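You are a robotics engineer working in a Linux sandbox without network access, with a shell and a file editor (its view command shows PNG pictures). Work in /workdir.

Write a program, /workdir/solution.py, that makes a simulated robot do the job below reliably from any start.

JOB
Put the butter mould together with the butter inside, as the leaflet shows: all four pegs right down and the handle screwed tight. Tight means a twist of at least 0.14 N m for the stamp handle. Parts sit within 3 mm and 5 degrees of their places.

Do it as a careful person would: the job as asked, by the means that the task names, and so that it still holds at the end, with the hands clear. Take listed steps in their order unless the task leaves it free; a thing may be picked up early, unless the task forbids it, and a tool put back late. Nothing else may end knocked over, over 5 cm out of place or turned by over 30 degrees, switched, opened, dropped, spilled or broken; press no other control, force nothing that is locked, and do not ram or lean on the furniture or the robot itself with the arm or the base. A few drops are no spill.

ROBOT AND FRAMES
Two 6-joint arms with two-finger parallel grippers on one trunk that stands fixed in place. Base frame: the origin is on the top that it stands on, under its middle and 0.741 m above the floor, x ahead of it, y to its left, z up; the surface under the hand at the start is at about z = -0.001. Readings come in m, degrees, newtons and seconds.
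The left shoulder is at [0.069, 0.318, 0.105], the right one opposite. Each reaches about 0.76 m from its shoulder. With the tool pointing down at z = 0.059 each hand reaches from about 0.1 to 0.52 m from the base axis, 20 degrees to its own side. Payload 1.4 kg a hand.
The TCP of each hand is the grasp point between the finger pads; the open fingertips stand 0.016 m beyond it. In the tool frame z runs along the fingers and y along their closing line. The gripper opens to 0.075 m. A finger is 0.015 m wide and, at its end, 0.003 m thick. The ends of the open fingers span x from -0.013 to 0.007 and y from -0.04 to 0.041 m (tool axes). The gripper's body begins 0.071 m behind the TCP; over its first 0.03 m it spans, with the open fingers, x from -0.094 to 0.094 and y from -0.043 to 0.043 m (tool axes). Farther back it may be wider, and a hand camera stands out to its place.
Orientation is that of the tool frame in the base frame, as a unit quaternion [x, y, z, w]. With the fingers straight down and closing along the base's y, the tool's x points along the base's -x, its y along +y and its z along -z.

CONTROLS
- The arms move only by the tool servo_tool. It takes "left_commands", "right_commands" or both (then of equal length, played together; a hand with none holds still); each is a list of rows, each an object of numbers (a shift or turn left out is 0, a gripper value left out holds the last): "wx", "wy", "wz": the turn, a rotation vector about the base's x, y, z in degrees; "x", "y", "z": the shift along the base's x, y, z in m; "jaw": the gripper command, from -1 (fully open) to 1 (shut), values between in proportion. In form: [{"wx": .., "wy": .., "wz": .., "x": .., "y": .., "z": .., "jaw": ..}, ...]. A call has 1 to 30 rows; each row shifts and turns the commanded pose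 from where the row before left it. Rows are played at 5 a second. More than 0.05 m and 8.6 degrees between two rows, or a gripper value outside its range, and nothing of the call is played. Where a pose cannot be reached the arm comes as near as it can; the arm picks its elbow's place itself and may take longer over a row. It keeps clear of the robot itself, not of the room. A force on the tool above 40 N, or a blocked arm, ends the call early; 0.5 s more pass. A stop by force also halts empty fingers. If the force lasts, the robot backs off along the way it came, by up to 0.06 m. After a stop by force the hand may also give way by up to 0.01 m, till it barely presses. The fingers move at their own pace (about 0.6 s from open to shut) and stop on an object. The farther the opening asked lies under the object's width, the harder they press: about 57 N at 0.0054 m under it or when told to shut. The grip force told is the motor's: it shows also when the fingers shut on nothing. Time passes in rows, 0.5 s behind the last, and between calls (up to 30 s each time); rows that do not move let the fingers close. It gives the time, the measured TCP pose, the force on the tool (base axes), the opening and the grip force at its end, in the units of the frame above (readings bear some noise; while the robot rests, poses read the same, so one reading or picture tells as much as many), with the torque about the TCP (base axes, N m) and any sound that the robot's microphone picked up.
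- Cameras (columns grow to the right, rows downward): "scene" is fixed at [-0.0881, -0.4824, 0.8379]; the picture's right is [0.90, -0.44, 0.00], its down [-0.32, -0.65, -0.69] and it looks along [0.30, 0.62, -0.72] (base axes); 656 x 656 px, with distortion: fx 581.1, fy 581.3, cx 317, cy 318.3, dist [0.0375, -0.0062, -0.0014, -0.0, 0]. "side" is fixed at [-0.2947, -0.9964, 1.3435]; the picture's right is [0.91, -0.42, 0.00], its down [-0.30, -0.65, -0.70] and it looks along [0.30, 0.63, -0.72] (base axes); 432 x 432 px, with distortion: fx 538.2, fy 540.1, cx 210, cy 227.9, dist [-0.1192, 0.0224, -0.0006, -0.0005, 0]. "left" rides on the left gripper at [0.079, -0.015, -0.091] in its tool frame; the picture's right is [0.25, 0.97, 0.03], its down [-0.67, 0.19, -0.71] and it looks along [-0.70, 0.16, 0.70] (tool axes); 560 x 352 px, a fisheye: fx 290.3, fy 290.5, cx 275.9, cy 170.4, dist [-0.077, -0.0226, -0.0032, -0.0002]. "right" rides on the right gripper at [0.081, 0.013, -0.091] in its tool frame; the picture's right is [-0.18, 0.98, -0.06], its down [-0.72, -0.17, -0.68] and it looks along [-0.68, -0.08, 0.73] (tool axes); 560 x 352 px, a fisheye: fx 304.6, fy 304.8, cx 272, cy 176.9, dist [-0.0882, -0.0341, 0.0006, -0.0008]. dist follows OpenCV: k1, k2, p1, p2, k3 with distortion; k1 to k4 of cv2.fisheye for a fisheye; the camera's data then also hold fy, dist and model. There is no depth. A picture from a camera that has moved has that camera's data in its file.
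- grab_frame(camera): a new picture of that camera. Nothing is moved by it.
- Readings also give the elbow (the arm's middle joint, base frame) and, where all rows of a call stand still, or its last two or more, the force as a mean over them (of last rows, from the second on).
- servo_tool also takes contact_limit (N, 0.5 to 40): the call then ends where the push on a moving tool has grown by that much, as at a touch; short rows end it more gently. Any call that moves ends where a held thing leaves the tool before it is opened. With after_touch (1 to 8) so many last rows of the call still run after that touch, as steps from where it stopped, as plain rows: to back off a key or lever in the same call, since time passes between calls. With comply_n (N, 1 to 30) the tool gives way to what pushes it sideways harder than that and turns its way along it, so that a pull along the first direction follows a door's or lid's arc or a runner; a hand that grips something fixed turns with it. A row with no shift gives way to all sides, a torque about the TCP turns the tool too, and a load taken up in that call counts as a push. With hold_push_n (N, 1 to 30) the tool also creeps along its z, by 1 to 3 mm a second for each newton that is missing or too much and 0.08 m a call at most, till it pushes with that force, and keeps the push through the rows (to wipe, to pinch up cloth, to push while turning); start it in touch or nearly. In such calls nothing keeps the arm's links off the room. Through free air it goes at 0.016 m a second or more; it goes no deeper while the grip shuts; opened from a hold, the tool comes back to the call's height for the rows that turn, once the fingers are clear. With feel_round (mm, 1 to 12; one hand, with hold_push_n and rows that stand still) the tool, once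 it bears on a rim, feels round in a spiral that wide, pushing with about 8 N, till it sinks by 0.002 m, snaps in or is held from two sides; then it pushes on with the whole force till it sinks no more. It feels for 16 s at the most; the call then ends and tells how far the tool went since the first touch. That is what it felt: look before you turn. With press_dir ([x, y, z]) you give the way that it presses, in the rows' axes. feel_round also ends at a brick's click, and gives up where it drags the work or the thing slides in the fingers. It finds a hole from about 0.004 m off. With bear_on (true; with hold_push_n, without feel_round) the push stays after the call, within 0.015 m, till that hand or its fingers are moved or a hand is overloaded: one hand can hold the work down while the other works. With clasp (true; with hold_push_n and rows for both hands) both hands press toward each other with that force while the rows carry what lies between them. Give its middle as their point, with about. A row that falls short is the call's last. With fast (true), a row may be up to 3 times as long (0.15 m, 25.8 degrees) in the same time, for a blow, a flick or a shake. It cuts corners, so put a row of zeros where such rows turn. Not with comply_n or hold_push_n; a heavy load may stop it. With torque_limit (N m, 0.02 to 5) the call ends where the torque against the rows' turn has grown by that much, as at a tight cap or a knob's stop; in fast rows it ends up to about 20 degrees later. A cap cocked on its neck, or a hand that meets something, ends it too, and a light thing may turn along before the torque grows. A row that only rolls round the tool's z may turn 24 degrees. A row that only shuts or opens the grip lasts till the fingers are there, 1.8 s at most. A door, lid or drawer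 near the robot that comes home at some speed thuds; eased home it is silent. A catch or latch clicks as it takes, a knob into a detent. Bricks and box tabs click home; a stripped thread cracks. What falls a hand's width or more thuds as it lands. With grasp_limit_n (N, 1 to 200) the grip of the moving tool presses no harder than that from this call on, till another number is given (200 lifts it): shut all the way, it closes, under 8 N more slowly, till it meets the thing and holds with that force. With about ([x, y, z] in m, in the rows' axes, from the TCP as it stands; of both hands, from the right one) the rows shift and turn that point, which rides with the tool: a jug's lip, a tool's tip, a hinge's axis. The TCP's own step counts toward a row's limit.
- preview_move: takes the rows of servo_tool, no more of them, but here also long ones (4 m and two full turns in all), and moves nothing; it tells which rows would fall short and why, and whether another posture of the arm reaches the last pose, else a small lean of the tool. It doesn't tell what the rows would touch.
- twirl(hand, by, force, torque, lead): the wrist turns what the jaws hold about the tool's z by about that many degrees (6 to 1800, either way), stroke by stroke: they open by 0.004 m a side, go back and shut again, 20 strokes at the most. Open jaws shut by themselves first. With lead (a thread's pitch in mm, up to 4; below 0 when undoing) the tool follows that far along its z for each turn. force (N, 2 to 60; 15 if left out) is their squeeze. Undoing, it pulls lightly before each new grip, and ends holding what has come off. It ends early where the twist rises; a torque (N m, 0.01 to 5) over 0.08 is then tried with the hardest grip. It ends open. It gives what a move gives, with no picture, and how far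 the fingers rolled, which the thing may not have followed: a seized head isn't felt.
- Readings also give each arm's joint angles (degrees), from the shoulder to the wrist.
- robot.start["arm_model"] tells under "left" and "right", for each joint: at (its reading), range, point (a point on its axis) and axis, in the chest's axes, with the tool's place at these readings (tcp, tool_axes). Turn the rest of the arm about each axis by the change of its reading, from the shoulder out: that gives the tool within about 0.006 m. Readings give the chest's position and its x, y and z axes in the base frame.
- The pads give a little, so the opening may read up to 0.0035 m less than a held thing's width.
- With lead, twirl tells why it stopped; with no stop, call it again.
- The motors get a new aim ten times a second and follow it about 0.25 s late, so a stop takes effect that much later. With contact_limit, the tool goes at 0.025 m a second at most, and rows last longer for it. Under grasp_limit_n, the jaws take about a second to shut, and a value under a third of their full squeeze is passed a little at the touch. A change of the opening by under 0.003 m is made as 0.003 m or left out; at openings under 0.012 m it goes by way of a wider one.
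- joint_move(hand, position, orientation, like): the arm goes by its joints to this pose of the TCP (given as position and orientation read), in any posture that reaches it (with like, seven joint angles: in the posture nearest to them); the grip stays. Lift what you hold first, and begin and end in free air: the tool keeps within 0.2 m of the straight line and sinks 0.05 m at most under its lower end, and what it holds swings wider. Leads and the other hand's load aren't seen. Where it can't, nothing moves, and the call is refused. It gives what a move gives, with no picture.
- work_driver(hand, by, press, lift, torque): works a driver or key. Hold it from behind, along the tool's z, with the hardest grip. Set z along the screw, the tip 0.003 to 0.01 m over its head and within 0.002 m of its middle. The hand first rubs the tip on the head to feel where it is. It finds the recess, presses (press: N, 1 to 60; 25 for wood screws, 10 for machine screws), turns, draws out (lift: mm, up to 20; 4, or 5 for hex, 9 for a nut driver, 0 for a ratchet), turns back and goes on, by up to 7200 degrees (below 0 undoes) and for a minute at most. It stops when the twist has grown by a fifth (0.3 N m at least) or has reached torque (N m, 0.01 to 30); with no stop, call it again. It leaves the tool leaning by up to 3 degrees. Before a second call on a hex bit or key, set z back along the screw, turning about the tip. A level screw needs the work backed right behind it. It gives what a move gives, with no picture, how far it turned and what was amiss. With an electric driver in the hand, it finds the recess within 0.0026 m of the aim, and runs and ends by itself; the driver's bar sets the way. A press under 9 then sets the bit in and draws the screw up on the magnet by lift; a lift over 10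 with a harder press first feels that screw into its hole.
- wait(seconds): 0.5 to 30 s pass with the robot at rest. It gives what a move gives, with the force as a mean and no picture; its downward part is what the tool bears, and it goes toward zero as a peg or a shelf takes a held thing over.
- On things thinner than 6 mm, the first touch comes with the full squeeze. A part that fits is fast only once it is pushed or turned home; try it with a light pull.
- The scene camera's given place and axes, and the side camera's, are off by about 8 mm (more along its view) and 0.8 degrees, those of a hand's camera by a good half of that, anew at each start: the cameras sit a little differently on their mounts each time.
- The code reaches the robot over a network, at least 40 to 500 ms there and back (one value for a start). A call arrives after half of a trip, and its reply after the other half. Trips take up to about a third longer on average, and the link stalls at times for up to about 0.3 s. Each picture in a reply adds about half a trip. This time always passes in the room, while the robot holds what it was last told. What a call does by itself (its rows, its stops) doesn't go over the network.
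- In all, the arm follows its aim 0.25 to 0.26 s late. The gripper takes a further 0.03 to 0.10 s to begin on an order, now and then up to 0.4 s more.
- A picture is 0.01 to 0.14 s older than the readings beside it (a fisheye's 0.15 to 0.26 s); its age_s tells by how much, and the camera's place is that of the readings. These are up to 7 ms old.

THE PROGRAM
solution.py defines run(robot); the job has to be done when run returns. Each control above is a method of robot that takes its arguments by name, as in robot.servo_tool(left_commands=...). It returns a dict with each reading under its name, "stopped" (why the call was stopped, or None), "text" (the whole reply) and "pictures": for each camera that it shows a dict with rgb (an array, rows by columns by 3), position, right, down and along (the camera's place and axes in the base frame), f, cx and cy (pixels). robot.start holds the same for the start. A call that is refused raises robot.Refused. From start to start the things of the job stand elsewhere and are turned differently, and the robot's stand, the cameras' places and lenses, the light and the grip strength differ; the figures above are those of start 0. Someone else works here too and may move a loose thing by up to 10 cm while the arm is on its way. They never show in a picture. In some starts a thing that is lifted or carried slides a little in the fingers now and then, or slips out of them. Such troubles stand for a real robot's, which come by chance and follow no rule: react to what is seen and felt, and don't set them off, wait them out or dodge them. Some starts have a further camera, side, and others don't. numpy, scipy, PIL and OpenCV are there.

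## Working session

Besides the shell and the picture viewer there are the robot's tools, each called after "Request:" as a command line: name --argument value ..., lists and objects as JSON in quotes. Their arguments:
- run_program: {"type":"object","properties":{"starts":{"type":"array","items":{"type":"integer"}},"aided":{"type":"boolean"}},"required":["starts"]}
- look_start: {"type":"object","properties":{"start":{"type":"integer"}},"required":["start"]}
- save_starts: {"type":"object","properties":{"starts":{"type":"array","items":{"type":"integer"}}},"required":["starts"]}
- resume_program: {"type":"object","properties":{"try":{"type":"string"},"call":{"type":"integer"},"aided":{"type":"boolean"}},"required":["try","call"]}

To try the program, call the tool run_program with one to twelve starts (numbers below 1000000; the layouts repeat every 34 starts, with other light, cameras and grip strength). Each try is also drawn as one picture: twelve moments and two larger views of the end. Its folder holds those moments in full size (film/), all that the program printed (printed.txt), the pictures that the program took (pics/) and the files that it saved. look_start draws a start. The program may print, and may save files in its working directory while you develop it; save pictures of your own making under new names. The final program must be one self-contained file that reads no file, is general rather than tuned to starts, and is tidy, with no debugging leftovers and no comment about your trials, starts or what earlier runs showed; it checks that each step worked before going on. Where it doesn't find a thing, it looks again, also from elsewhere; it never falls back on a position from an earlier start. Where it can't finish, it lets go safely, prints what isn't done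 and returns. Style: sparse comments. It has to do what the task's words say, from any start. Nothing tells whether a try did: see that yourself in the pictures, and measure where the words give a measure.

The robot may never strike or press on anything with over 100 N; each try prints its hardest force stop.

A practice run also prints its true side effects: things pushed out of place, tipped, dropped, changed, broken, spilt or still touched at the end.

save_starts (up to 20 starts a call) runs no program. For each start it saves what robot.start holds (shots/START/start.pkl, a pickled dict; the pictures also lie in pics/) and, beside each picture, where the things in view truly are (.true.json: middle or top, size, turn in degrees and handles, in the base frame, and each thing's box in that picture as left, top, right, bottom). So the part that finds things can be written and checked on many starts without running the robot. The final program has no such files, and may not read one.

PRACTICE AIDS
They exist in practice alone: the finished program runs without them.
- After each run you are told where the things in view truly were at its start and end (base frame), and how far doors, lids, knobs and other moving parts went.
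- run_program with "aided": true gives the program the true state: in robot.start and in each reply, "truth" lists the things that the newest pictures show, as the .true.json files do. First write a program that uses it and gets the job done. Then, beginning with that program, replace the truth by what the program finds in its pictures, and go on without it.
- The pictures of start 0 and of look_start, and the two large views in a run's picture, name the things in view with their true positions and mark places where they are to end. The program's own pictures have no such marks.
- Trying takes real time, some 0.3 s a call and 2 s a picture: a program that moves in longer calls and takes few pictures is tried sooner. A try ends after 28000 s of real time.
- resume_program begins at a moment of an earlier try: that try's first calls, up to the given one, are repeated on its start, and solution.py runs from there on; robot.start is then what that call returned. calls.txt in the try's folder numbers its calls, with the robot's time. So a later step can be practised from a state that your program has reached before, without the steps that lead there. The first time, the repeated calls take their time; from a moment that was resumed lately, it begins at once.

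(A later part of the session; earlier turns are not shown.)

View /workdir/pics/m.png

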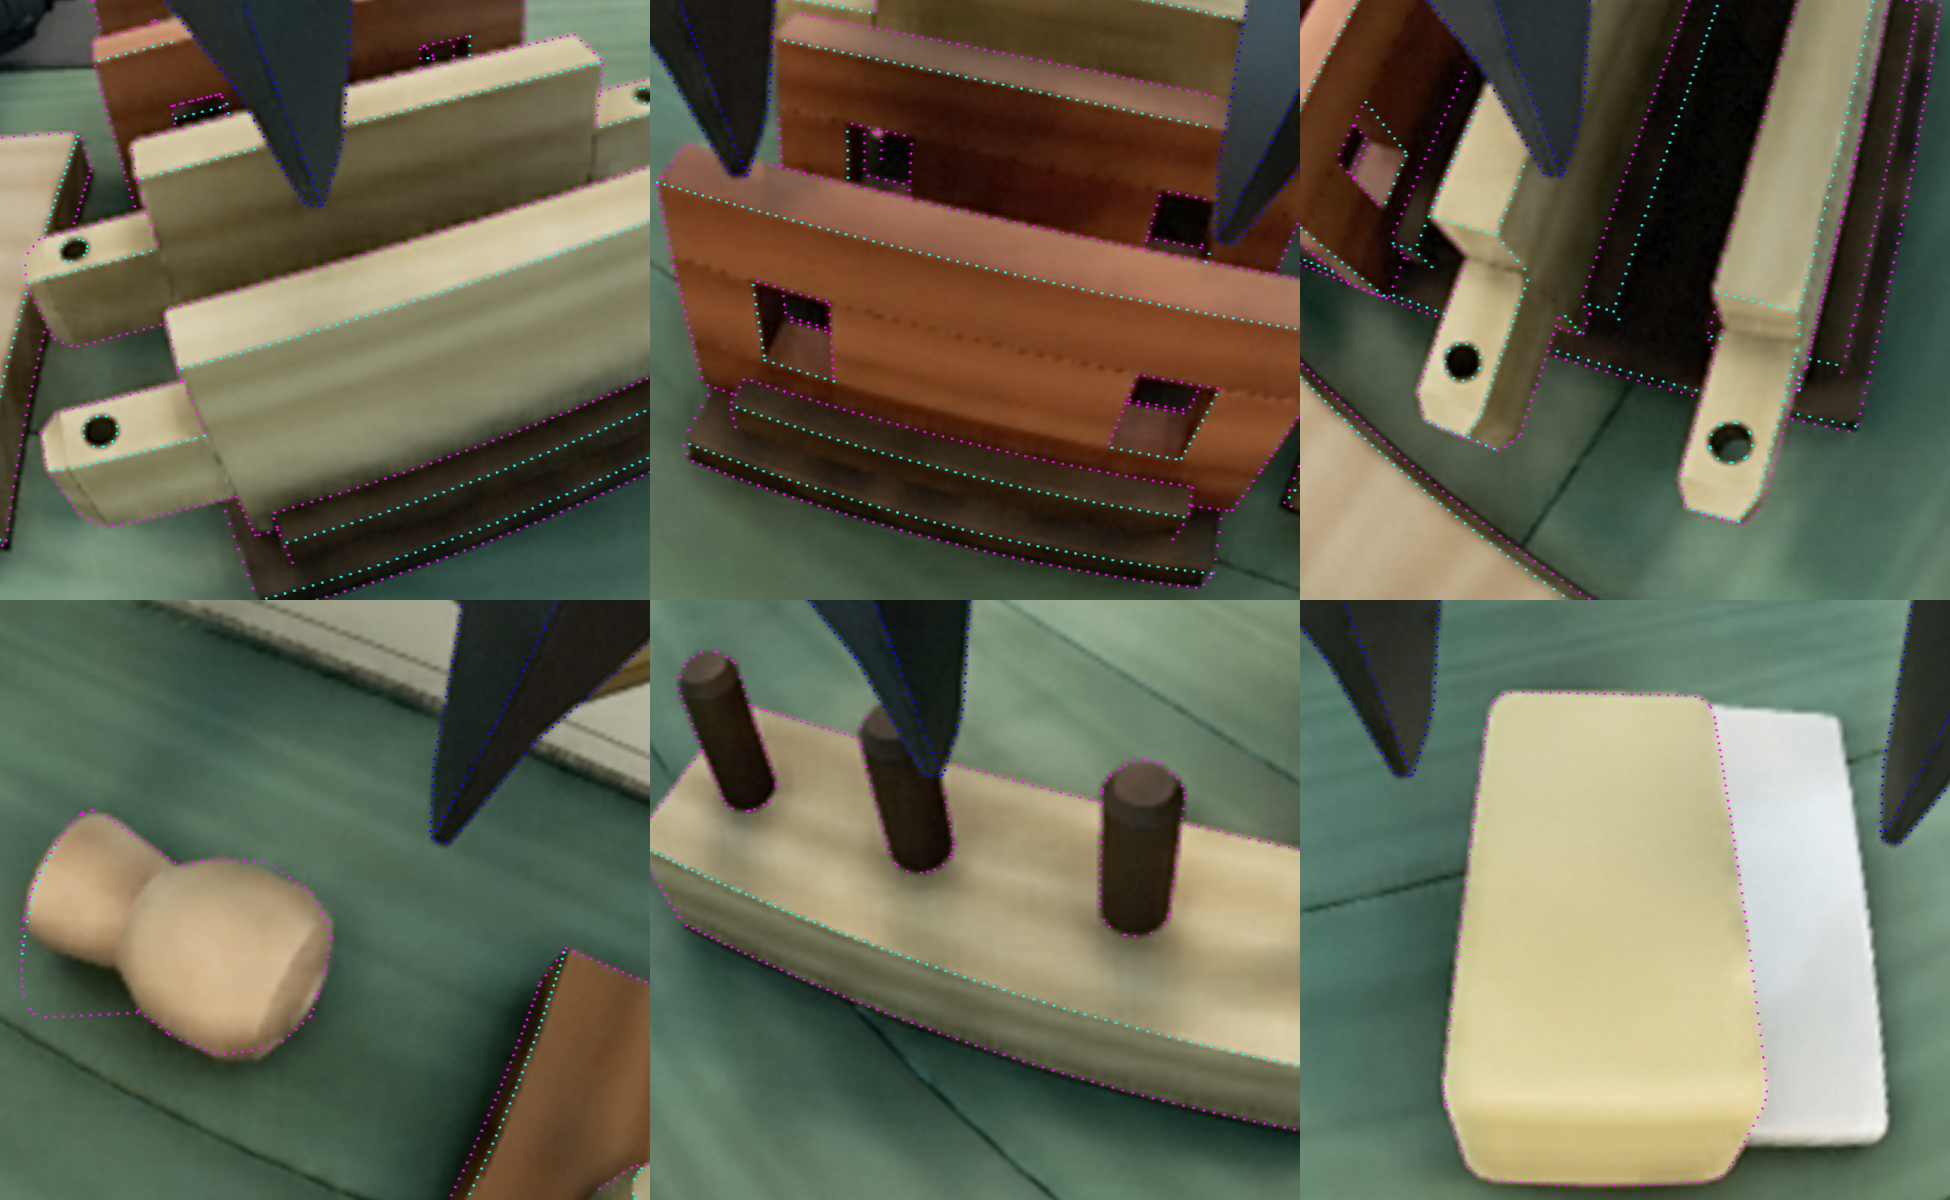

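```bash
cd /workdir && ls -la . src runs shots | head -150
```

```text
.:
total 172
drwxr-xr-x  7 agent agent  4096 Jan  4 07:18 .
drwxr-xr-x 22 root  root   4096 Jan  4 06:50 ..
-rw-r--r--  1 agent agent 74134 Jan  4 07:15 cal.pkl
-rw-r--r--  1 agent agent  6352 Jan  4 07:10 dev.py
-rw-r--r--  1 agent agent   727 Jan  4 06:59 kin0.py
-rw-r--r--  1 agent agent   787 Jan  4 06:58 lay.py
-rw-r--r--  1 agent agent   970 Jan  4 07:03 mont.py
-rw-r--r--  1 agent agent  1453 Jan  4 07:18 par.pkl
drwxr-xr-x  2 agent agent  4096 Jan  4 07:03 pics
drwxr-xr-x 14 agent agent  4096 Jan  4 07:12 runs
drwxr-xr-x 36 agent agent  4096 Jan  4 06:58 shots
-rw-r--r--  1 agent agent  3655 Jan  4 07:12 solution.py
drwxr-xr-x  2 agent agent  4096 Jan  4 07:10 src
drwxr-xr-x  3 agent agent  4096 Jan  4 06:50 start0
-rw-r--r--  1 agent agent   776 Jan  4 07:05 t1.py
-rw-r--r--  1 agent agent  1025 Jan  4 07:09 t2.py
-rw-r--r--  1 agent agent  1716 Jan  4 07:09 t3.py
-rw-r--r--  1 agent agent  1433 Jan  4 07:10 t4.py
-rw-r--r--  1 agent agent  1654 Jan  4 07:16 t5.py
-rw-r--r--  1 agent agent   777 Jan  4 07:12 t6.py
-rw-r--r--  1 agent agent   244 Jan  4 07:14 t7.py
-rw-r--r--  1 agent agent   956 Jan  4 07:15 t8.py
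-rw-r--r--  1 agent agent  2905 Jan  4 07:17 t9.py

runs:
total 56
drwxr-xr-x 14 agent agent 4096 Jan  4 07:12 .
drwxr-xr-x  7 agent agent 4096 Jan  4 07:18 ..
drwxr-xr-x  3 agent agent 4096 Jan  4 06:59 003_start4
drwxr-xr-x  4 agent agent 4096 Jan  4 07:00 004_start18
drwxr-xr-x  4 agent agent 4096 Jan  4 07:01 005_start18
drwxr-xr-x  4 agent agent 4096 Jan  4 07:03 006_start18
drwxr-xr-x  4 agent agent 4096 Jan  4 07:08 007_start10
drwxr-xr-x  4 agent agent 4096 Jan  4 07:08 007_start22
drwxr-xr-x  4 agent agent 4096 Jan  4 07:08 007_start26
drwxr-xr-x  4 agent agent 4096 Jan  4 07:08 007_start27
drwxr-xr-x  4 agent agent 4096 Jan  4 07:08 007_start3
drwxr-xr-x  4 agent agent 4096 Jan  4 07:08 007_start9
drwxr-xr-x  4 agent agent 4096 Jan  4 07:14 008_start26
drwxr-xr-x  4 agent agent 4096 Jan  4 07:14 008_start9

shots:
total 144
drwxr-xr-x 36 agent agent 4096 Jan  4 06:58 .
drwxr-xr-x  7 agent agent 4096 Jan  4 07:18 ..
drwxr-xr-x  3 agent agent 4096 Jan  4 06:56 0
drwxr-xr-x  3 agent agent 4096 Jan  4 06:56 1
drwxr-xr-x  3 agent agent 4096 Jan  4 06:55 10
drwxr-xr-x  3 agent agent 4096 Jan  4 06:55 11
drwxr-xr-x  3 agent agent 4096 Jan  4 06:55 12
drwxr-xr-x  3 agent agent 4096 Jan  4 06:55 13
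drwxr-xr-x  3 agent agent 4096 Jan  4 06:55 14
drwxr-xr-x  3 agent agent 4096 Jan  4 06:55 15
drwxr-xr-x  3 agent agent 4096 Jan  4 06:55 16
drwxr-xr-x  3 agent agent 4096 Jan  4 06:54 17
drwxr-xr-x  3 agent agent 4096 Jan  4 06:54 18
drwxr-xr-x  3 agent agent 4096 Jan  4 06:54 19
drwxr-xr-x  3 agent agent 4096 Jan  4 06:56 2
drwxr-xr-x  3 agent agent 4096 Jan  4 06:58 20
drwxr-xr-x  3 agent agent 4096 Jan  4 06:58 21
drwxr-xr-x  3 agent agent 4096 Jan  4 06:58 22
drwxr-xr-x  3 agent agent 4096 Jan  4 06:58 23
drwxr-xr-x  3 agent agent 4096 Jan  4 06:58 24
drwxr-xr-x  3 agent agent 4096 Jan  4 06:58 25
drwxr-xr-x  3 agent agent 4096 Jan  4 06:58 26
drwxr-xr-x  3 agent agent 4096 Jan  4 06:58 27
drwxr-xr-x  3 agent agent 4096 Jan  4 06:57 28
drwxr-xr-x  3 agent agent 4096 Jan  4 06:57 29
drwxr-xr-x  3 agent agent 4096 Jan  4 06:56 3
drwxr-xr-x  3 agent agent 4096 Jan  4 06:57 30
drwxr-xr-x  3 agent agent 4096 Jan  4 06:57 31
drwxr-xr-x  3 agent agent 4096 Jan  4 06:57 32
drwxr-xr-x  3 agent agent 4096 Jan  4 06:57 33
drwxr-xr-x  3 agent agent 4096 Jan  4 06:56 4
drwxr-xr-x  3 agent agent 4096 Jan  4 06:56 5
drwxr-xr-x  3 agent agent 4096 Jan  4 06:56 6
drwxr-xr-x  3 agent agent 4096 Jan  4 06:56 7
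drwxr-xr-x  3 agent agent 4096 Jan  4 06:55 8
drwxr-xr-x  3 agent agent 4096 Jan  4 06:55 9

src:
total 36
drwxr-xr-x 2 agent agent 4096 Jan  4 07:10 .
drwxr-xr-x 7 agent agent 4096 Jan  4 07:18 ..
-rw-r--r-- 1 agent agent 7107 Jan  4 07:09 a_geom.py
-rw-r--r-- 1 agent agent  754 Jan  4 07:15 b_shapes.py
-rw-r--r-- 1 agent agent 5108 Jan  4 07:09 c_fit.py
-rw-r--r-- 1 agent agent 2048 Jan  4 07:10 d_kin.py
-rw-r--r-- 1 agent agent 2838 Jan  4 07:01 kin.py
```

```bash
cd /workdir && cat src/a_geom.py src/b_shapes.py src/c_fit.py src/d_kin.py
```

```text
"""Assembles the butter mould. Lengths are in mm and angles in degrees unless named otherwise."""
import itertools

import cv2
import numpy as np
from scipy.optimize import least_squares
from scipy.spatial import ConvexHull
from scipy.spatial.transform import Rotation

X, Y, Z = np.eye(3)
RAD = np.pi / 180
HANDS = ("left", "right")


# ---------------------------------------------------------------- geometry

def rot(v):
    return cv2.Rodrigues(np.asarray(v, float) * RAD)[0]


def rotvec(R):
    return Rotation.from_matrix(R).as_rotvec() / RAD


def pose(p=(0, 0, 0), R=None):
    T = np.eye(4)
    T[:3, 3] = p
    if R is not None:
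        T[:3, :3] = R
    return T


def turn(v):
    return pose(R=rot(v))


def flat(x, y, z, yaw):
    return pose((x, y, z), rot(Z * yaw))


def inv(T):
    return pose(-T[:3, 3] @ T[:3, :3], T[:3, :3].T)


def apply(T, points):
    return np.asarray(points, float) @ T[:3, :3].T + T[:3, 3]


def twist(d):
    return pose(d[:3], rot(d[3:]))


def offset(A, B):
    """Shift and turn that lead from pose A to pose B, in the axes of A."""
    D = inv(A) @ B
    return np.r_[D[:3, 3], rotvec(D[:3, :3])]


def norm(v):
    return np.linalg.norm(v, axis=-1)


def unit(v):
    return v / np.maximum(norm(v), 1e-12)[..., None]


def heading(v):
    return np.arctan2(v[1], v[0]) / RAD


def angle(a, b):
    return np.arccos(np.clip(unit(a) @ unit(b), -1, 1)) / RAD


class Solid:
    """Convex hull of some points, with its face planes and its edges."""

    def __init__(self, points, paint=None):
        self.points = points = np.asarray(points, float)
        self.paint = paint
        hull = ConvexHull(points)
        self.planes = np.unique(hull.equations.round(6), axis=0)
        ends, sides = [], []
        for i, around in enumerate(hull.neighbors):
            for k, j in enumerate(around):
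                if i < j and hull.equations[i, :3] @ hull.equations[j, :3] < 1 - 1e-7:
                    ends.append(np.delete(hull.simplices[i], k))
                    sides.append(hull.equations[[i, j], :3])
        self.ends, self.sides = np.array(ends), np.array(sides)
        self.centre = (points.min(0) + points.max(0)) / 2
        self.radius = norm(points - self.centre).max()

    def distance(self, points):
        return (points @ self.planes[:, :3].T + self.planes[:, 3]).max(-1)

    def hides(self, eye, points, grow):
        rays = points - eye
        hidden = norm(np.cross(unit(rays), self.centre - eye)) < self.radius + max(grow, 0)
        if hidden.any():
            slope = rays[hidden] @ self.planes[:, :3].T + 1e-12
            t = (grow - self.planes[:, :3] @ eye - self.planes[:, 3]) / slope
            enter = np.where(slope < 0, t, 0).max(1).clip(0)
            hidden[hidden] = enter < np.where(slope > 0, t, 1).min(1).clip(None, 1)
        return hidden


def box(x, y, z, paint=None):
    x, y = [(-a, a) if np.isscalar(a) else a for a in (x, y)]
    return Solid(list(itertools.product(x, y, z)), paint)


def ring(radius, z, x=0, count=24):
    a = np.arange(count) * 2 * np.pi / count
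    return np.c_[x + radius * np.cos(a), radius * np.sin(a), np.full(count, z)]


def lathe(profile, paint=None):
    return Solid(np.vstack([ring(r, z) for r, z in profile]), paint)


class Shape:
    """A rigid thing: convex solids, and marks (closed outlines drawn on upward faces)."""

    def __init__(self, solids, marks=()):
        self.solids = solids
        self.ends = np.vstack([s.points[s.ends] for s in solids]
                              + [np.stack([m, np.roll(m, 1, 0)], 1) for m in marks])
        self.sides = np.vstack([s.sides for s in solids] + [np.tile(Z, (len(m), 2, 1)) for m in marks])
        bend = (self.sides[:, 0] * self.sides[:, 1]).sum(1)
        self.mark = bend > 1 - 1e-9
        self.sharp = (bend < 0.5) | self.mark
        self.points = np.vstack([s.points for s in solids])
        self.centre = (self.points.min(0) + self.points.max(0)) / 2
        self.radius = norm(self.points - self.centre).max()

    def distance(self, points):
        return np.min([s.distance(points) for s in self.solids], 0)

    def hides(self, eye, points, grow):
        return np.any([s.hides(eye, points, grow) for s in self.solids], 0)

    def edges(self, eye, step):
        """Points on the edges seen from eye, step radians apart: place, normal, whether on an outline."""
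        a, b = self.ends[:, 0], self.ends[:, 1]
        front = np.einsum("eki,ei->ek", self.sides, eye - a) > 0
        outline = front[:, 0] != front[:, 1]
        span = norm(unit(a - eye) - unit(b - eye)) * (outline | front[:, 0] & self.sharp)
        total = np.cumsum(span)
        at = np.arange(step / 2, total[-1], step)
        e = np.searchsorted(total, at)
        points = b[e] + (a - b)[e] * ((total[e] - at) / span[e])[:, None]
        u, v = self.sides[e, 0], self.sides[e, 1]
        normals = unit(np.cross(points - eye, (b - a)[e]))
        normals *= np.where((normals * (u + v)).sum(1) < 0, -1, 1)[:, None]
        past = unit(u - v) * 0.3
        seam = np.minimum(self.distance(points + past), self.distance(points - past)) < -0.01
        keep = ~seam & ~self.hides(eye, points, -0.05)
        return points[keep], normals[keep], outline[e][keep], e[keep]


class Picture:
    def __init__(self, data):
        self.rgb = np.asarray(data["rgb"], np.uint8)
        axes = Rotation.from_matrix(np.c_[data["right"], data["down"], data["along"]]).as_matrix()
        self.pose = pose(np.asarray(data["position"]) * 1000, axes)
        self.f = data["f"]
        self.scale = np.array([data["f"], data.get("fy", data["f"])])
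        self.middle = np.array([data["cx"], data["cy"]])
        self.dist = np.asarray(data.get("dist", np.zeros(5)), float)
        self.fisheye = data.get("model") == "fisheye"
        self.smooth = cv2.GaussianBlur(self.rgb.astype(np.float32), (0, 0), 0.6)

    def project(self, points):
        """Pixels of points in the camera's axes, and which of them lie in the picture."""
        x, y, z = np.moveaxis(points, -1, 0)
        r = np.hypot(x, y) + 1e-9
        theta = np.arctan2(r, z)
        k = self.dist
        if self.fisheye:
            s = theta * np.polyval([*k[::-1], 1], theta ** 2) / r
            u, v = x * s, y * s
        else:
            x, y = x / np.maximum(z, 1e-6), y / np.maximum(z, 1e-6)
            r2 = np.minimum(x * x + y * y, 4)
            s = 1 + r2 * (k[0] + r2 * (k[1] + r2 * k[4]))
            u = x * s + 2 * k[2] * x * y + k[3] * (r2 + 2 * x * x)
            v = y * s + 2 * k[3] * x * y + k[2] * (r2 + 2 * y * y)
        uv = np.stack([u, v], -1) * self.scale + self.middle
        size = np.array(self.rgb.shape[1::-1])
        inside = (theta < 1.08) & (uv > 1).all(-1) & (uv < size - 2).all(-1)
        if self.fisheye:
            inside &= norm(uv - self.middle) < 0.49 * size[0]
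        return uv, inside

    def sample(self, image, points):
        uv, inside = self.project(points)
        values = cv2.remap(image, uv.astype(np.float32), None, cv2.INTER_LINEAR, borderMode=cv2.BORDER_REPLICATE)
        return values, inside


# ---------------------------------------------------------------- the things' shapes

def finger(side):
    def section(z, back, inner, outer):
        return [(x, side * y, z) for x in (5.7, back) for y in (inner, outer)]

    kink = section(-11.1, -29.7, 0.92, 7.62)
    return Shape([Solid(section(15.15, 5.5, -0.6, 2.7) + section(12.95, -7.5, -0.47, 3.11) + kink),
                  Solid(kink + section(-48.5, -64.4, 3.1, 23.2) + section(-64, -78.7, 4.0, 23.2))])


FINGERS = {side: finger(side) for side in (-1, 1)}
PALM = Shape([box((-94, 8), 66, (-110, -61))])

BOARD = Shape([box(129.6, 74.6, (1.4, 17.6), "wood"), box(54.6, 28.5, (17.6, 27.5), "wood")]
              + [box(50, (s * 44.9, s * 53.9), (17.6, 28.9), "wood") for s in (-1, 1)])


# ---------------------------------------------------------------- fitting shapes to pictures

class Node:
    """A frame in a tree that hangs from the camera. A fit may move it within its spread (mm and degrees)."""

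    def __init__(self, parent, T, shape=None, spread=None, margin=0.0, traced=True):
        self.parent, self.T, self.prior = parent, T.copy(), T.copy()
        self.shape, self.margin, self.traced = shape, margin, traced
        self.spread = None if spread is None else np.maximum(np.resize(np.repeat(spread, 6 // len(spread)), 6), 1e-3)
        self.support = self.count = 0

    def chain(self):
        return (self.parent.chain() if self.parent else []) + [self]

    def seen(self):
        return self.parent.seen() @ self.T if self.parent else self.T


def unhidden(points, nodes, owner):
    free = np.ones(len(points), bool)
    for other in nodes:
        if other.shape and other is not owner and free.any():
            back = inv(other.seen())
            free[free] = ~other.shape.hides(back[:3, 3], apply(back, points[free]), other.margin - 0.1)
    return free


def trace(picture, node, nodes, step=4.0):
    """The visible edge points of a node in the camera's axes."""
    T = node.seen()
    points, normals, outline, edge = node.shape.edges(inv(T)[:3, 3], step / picture.f)
    points, normals = apply(T, points), normals @ T[:3, :3].T
    keep = picture.project(points)[1]
    keep[keep] = unhidden(points[keep] - 0.6 * unit(points[keep]), nodes, node)
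    return points[keep], normals[keep], outline[keep], edge[keep]


def find_edges(picture, points, normals, reach, count=4):
    """The strongest steps in colour across each edge point: offsets in pixels, and weights."""
    rays = unit(points)
    pitch = 0.5 if reach < 6 else 1.0
    across = np.arange(-reach - 2, reach + 2.1, pitch)
    lines = rays[:, None] + across[:, None] * normals[:, None] / picture.f
    along = np.cross(rays, normals)[:, None] * 1.5 / picture.f
    (before, _), (level, inside), (after, _) = [picture.sample(picture.smooth, lines + k * along) for k in (-1, 0, 1)]
    level = (before + level + after) / 3
    slope = norm(np.gradient(level, pitch, axis=1))
    a, b, c = slope[:, :-2], slope[:, 1:-1], slope[:, 2:]
    peak = (b > a) & (b >= c) & inside[:, :-2] & inside[:, 2:]
    place = across[1:-1] + pitch * 0.5 * (a - c) / np.minimum(a - 2 * b + c, -1e-6) * peak
    contrast = ((slope - norm(after - before) / 3).clip(0) / (level.mean(-1) + 30))[:, 1:-1] * peak
    weight = contrast ** 2 / (contrast ** 2 + 0.06 ** 2) * (0.6 + contrast.clip(0, 0.4))
    best = np.argsort(-weight, 1)[:, :count]
    return np.take_along_axis(place, best, 1), np.take_along_axis(weight, best, 1)


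def fit(picture, nodes, reaches=(10, 5, 3), step=4.0):
    """Moves the nodes until their edges lie on the picture's. Each node is left with its share of edges found."""
    free = [n for n in nodes if n.spread is not None]
    traced = [n for n in nodes if n.shape and n.traced]
    stiffness = np.concatenate([n.spread for n in free]) ** -2.0
    for reach in reaches:
        parts = [trace(picture, n, nodes, step) for n in traced]
        owner = np.concatenate([np.full(len(p[0]), i) for i, p in enumerate(parts)])
        points, normals, outline, edge = [np.concatenate(a) for a in zip(*parts)]
        if len(points) < 5:
            return
        places, weights = find_edges(picture, points, normals, reach)
        weights *= np.where(outline, 1, 0.6)[:, None]
        pull = normals * (picture.f / norm(points))[:, None]
        J = np.zeros((len(points), 6 * len(free)))
        for k, node in enumerate(free):
            rows = np.isin(owner, [i for i, n in enumerate(traced) if node in n.chain()])
            T = node.seen()
            J[rows, 6 * k:6 * k + 3] = pull[rows] @ T[:3, :3]
            J[rows, 6 * k + 3:6 * k + 6] = np.cross(points[rows] - T[:3, 3], pull[rows]) @ T[:3, :3] * RAD
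        home = np.concatenate([offset(n.T, n.prior) for n in free])
        d = np.zeros(len(home))
        for width in np.geomspace(reach / 2, max(reach / 6, 0.7), 8):
            miss = places - (J @ d)[:, None]
            share = weights * np.exp(-0.5 * (miss / width) ** 2)
            share /= share.sum(1, keepdims=True) + 0.15
            trust = share.sum(1) / (1 + width ** 2)
            aim = (share * places).sum(1) / (share.sum(1) + 1e-9)
            H = J.T @ (J * trust[:, None]) + np.diag(stiffness)
            d = np.linalg.solve(H, J.T @ (trust * aim) + stiffness * home)
        error = np.sqrt(np.diag(np.linalg.inv(H)))
        for k, node in enumerate(free):
            node.T = node.T @ twist(d[6 * k:6 * k + 6])
            node.error = error[6 * k:6 * k + 6]
    found = (weights * (np.abs(miss) < 1.3)).max(1) > 0.2
    for i, node in enumerate(traced):
        rows = (owner == i) & outline
        node.count = int(rows.sum())
        node.support = found[rows].sum() / (node.count + 1)
        rows = owner == i  #DEV
        node.dbg = (points[rows], normals[rows], edge[rows], aim[rows], share.sum(1)[rows], (J @ d)[rows], found[rows])  #DEV


# ---------------------------------------------------------------- the arms' kinematics
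# Joints, alike for both arms: swing, shoulder, elbow, wrist pitch, wrist lean, roll. At zero the tool points down.

DOWN = np.diag([-1.0, 1.0, -1.0])
FOOT = {"left": np.array([60.0, 300, 105]), "right": np.array([60.0, -300, 105])}
AXES = np.array([Z, Y, Y, Y, X, Z])
LINKS = np.array([[20, 0, 0], [0, 0, 264], [245, 0, 60], [0, 0, -74], [0, 0, 0], [-44, 0, -166.3]])
LOW = np.array([-140, -80, -86, -176, -86, -116.0])
HIGH = np.array([140, 116, 83, -3.5, 86, 116.0])


def spin(axis, degrees):
    K = np.cross(np.eye(3), axis)
    a = np.asarray(degrees)[..., None, None] * RAD
    return np.eye(3) + np.sin(a) * K + (1 - np.cos(a)) * (K @ K)


def skeleton(hand, q):
    """The ends of the links, and the tool's pose, for any array of joint angles."""
    R, p, ends = np.eye(3), FOOT[hand], []
    for i in range(6):
        R = R @ spin(AXES[i], q[..., i])
        p = p + R @ LINKS[i]
        ends.append(p)
    T = np.zeros(q.shape[:-1] + (4, 4))
    T[..., :3, :3], T[..., :3, 3], T[..., 3, 3] = R @ DOWN, p, 1
    return np.stack(ends, -2), T


def forward(hand, q):
    return skeleton(hand, q)[1]


def inverse(hand, T):
    R = T[..., :3, :3] @ DOWN
    wrist = T[..., :3, 3] - R @ LINKS[5] - FOOT[hand]
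    swing = np.arctan2(wrist[..., 1], wrist[..., 0])
    R = spin(Z, -swing / RAD) @ R
    pitch = np.arctan2(R[..., 0, 2], R[..., 2, 2])
    lean = -np.arcsin(R[..., 1, 2].clip(-1, 1))
    roll = np.arctan2(R[..., 1, 0], R[..., 1, 1])
    out = norm(wrist[..., :2]) - LINKS[3, 2] * np.sin(pitch) - LINKS[0, 0]
    up = wrist[..., 2] - LINKS[3, 2] * np.cos(pitch)
    a, b, c = norm(LINKS[1]), norm(LINKS[2]), np.hypot(out, up)
    shoulder = np.arctan2(out, up) - np.arccos(np.clip((a * a + c * c - b * b) / (2 * a * c), -1, 1))
    elbow = np.arccos(np.clip((c * c - a * a - b * b) / (2 * a * b), -1, 1)) - np.arctan2(LINKS[2, 0], LINKS[2, 2])
    return np.stack([swing, shoulder, elbow, pitch - shoulder - elbow, lean, roll], -1) / RAD
```

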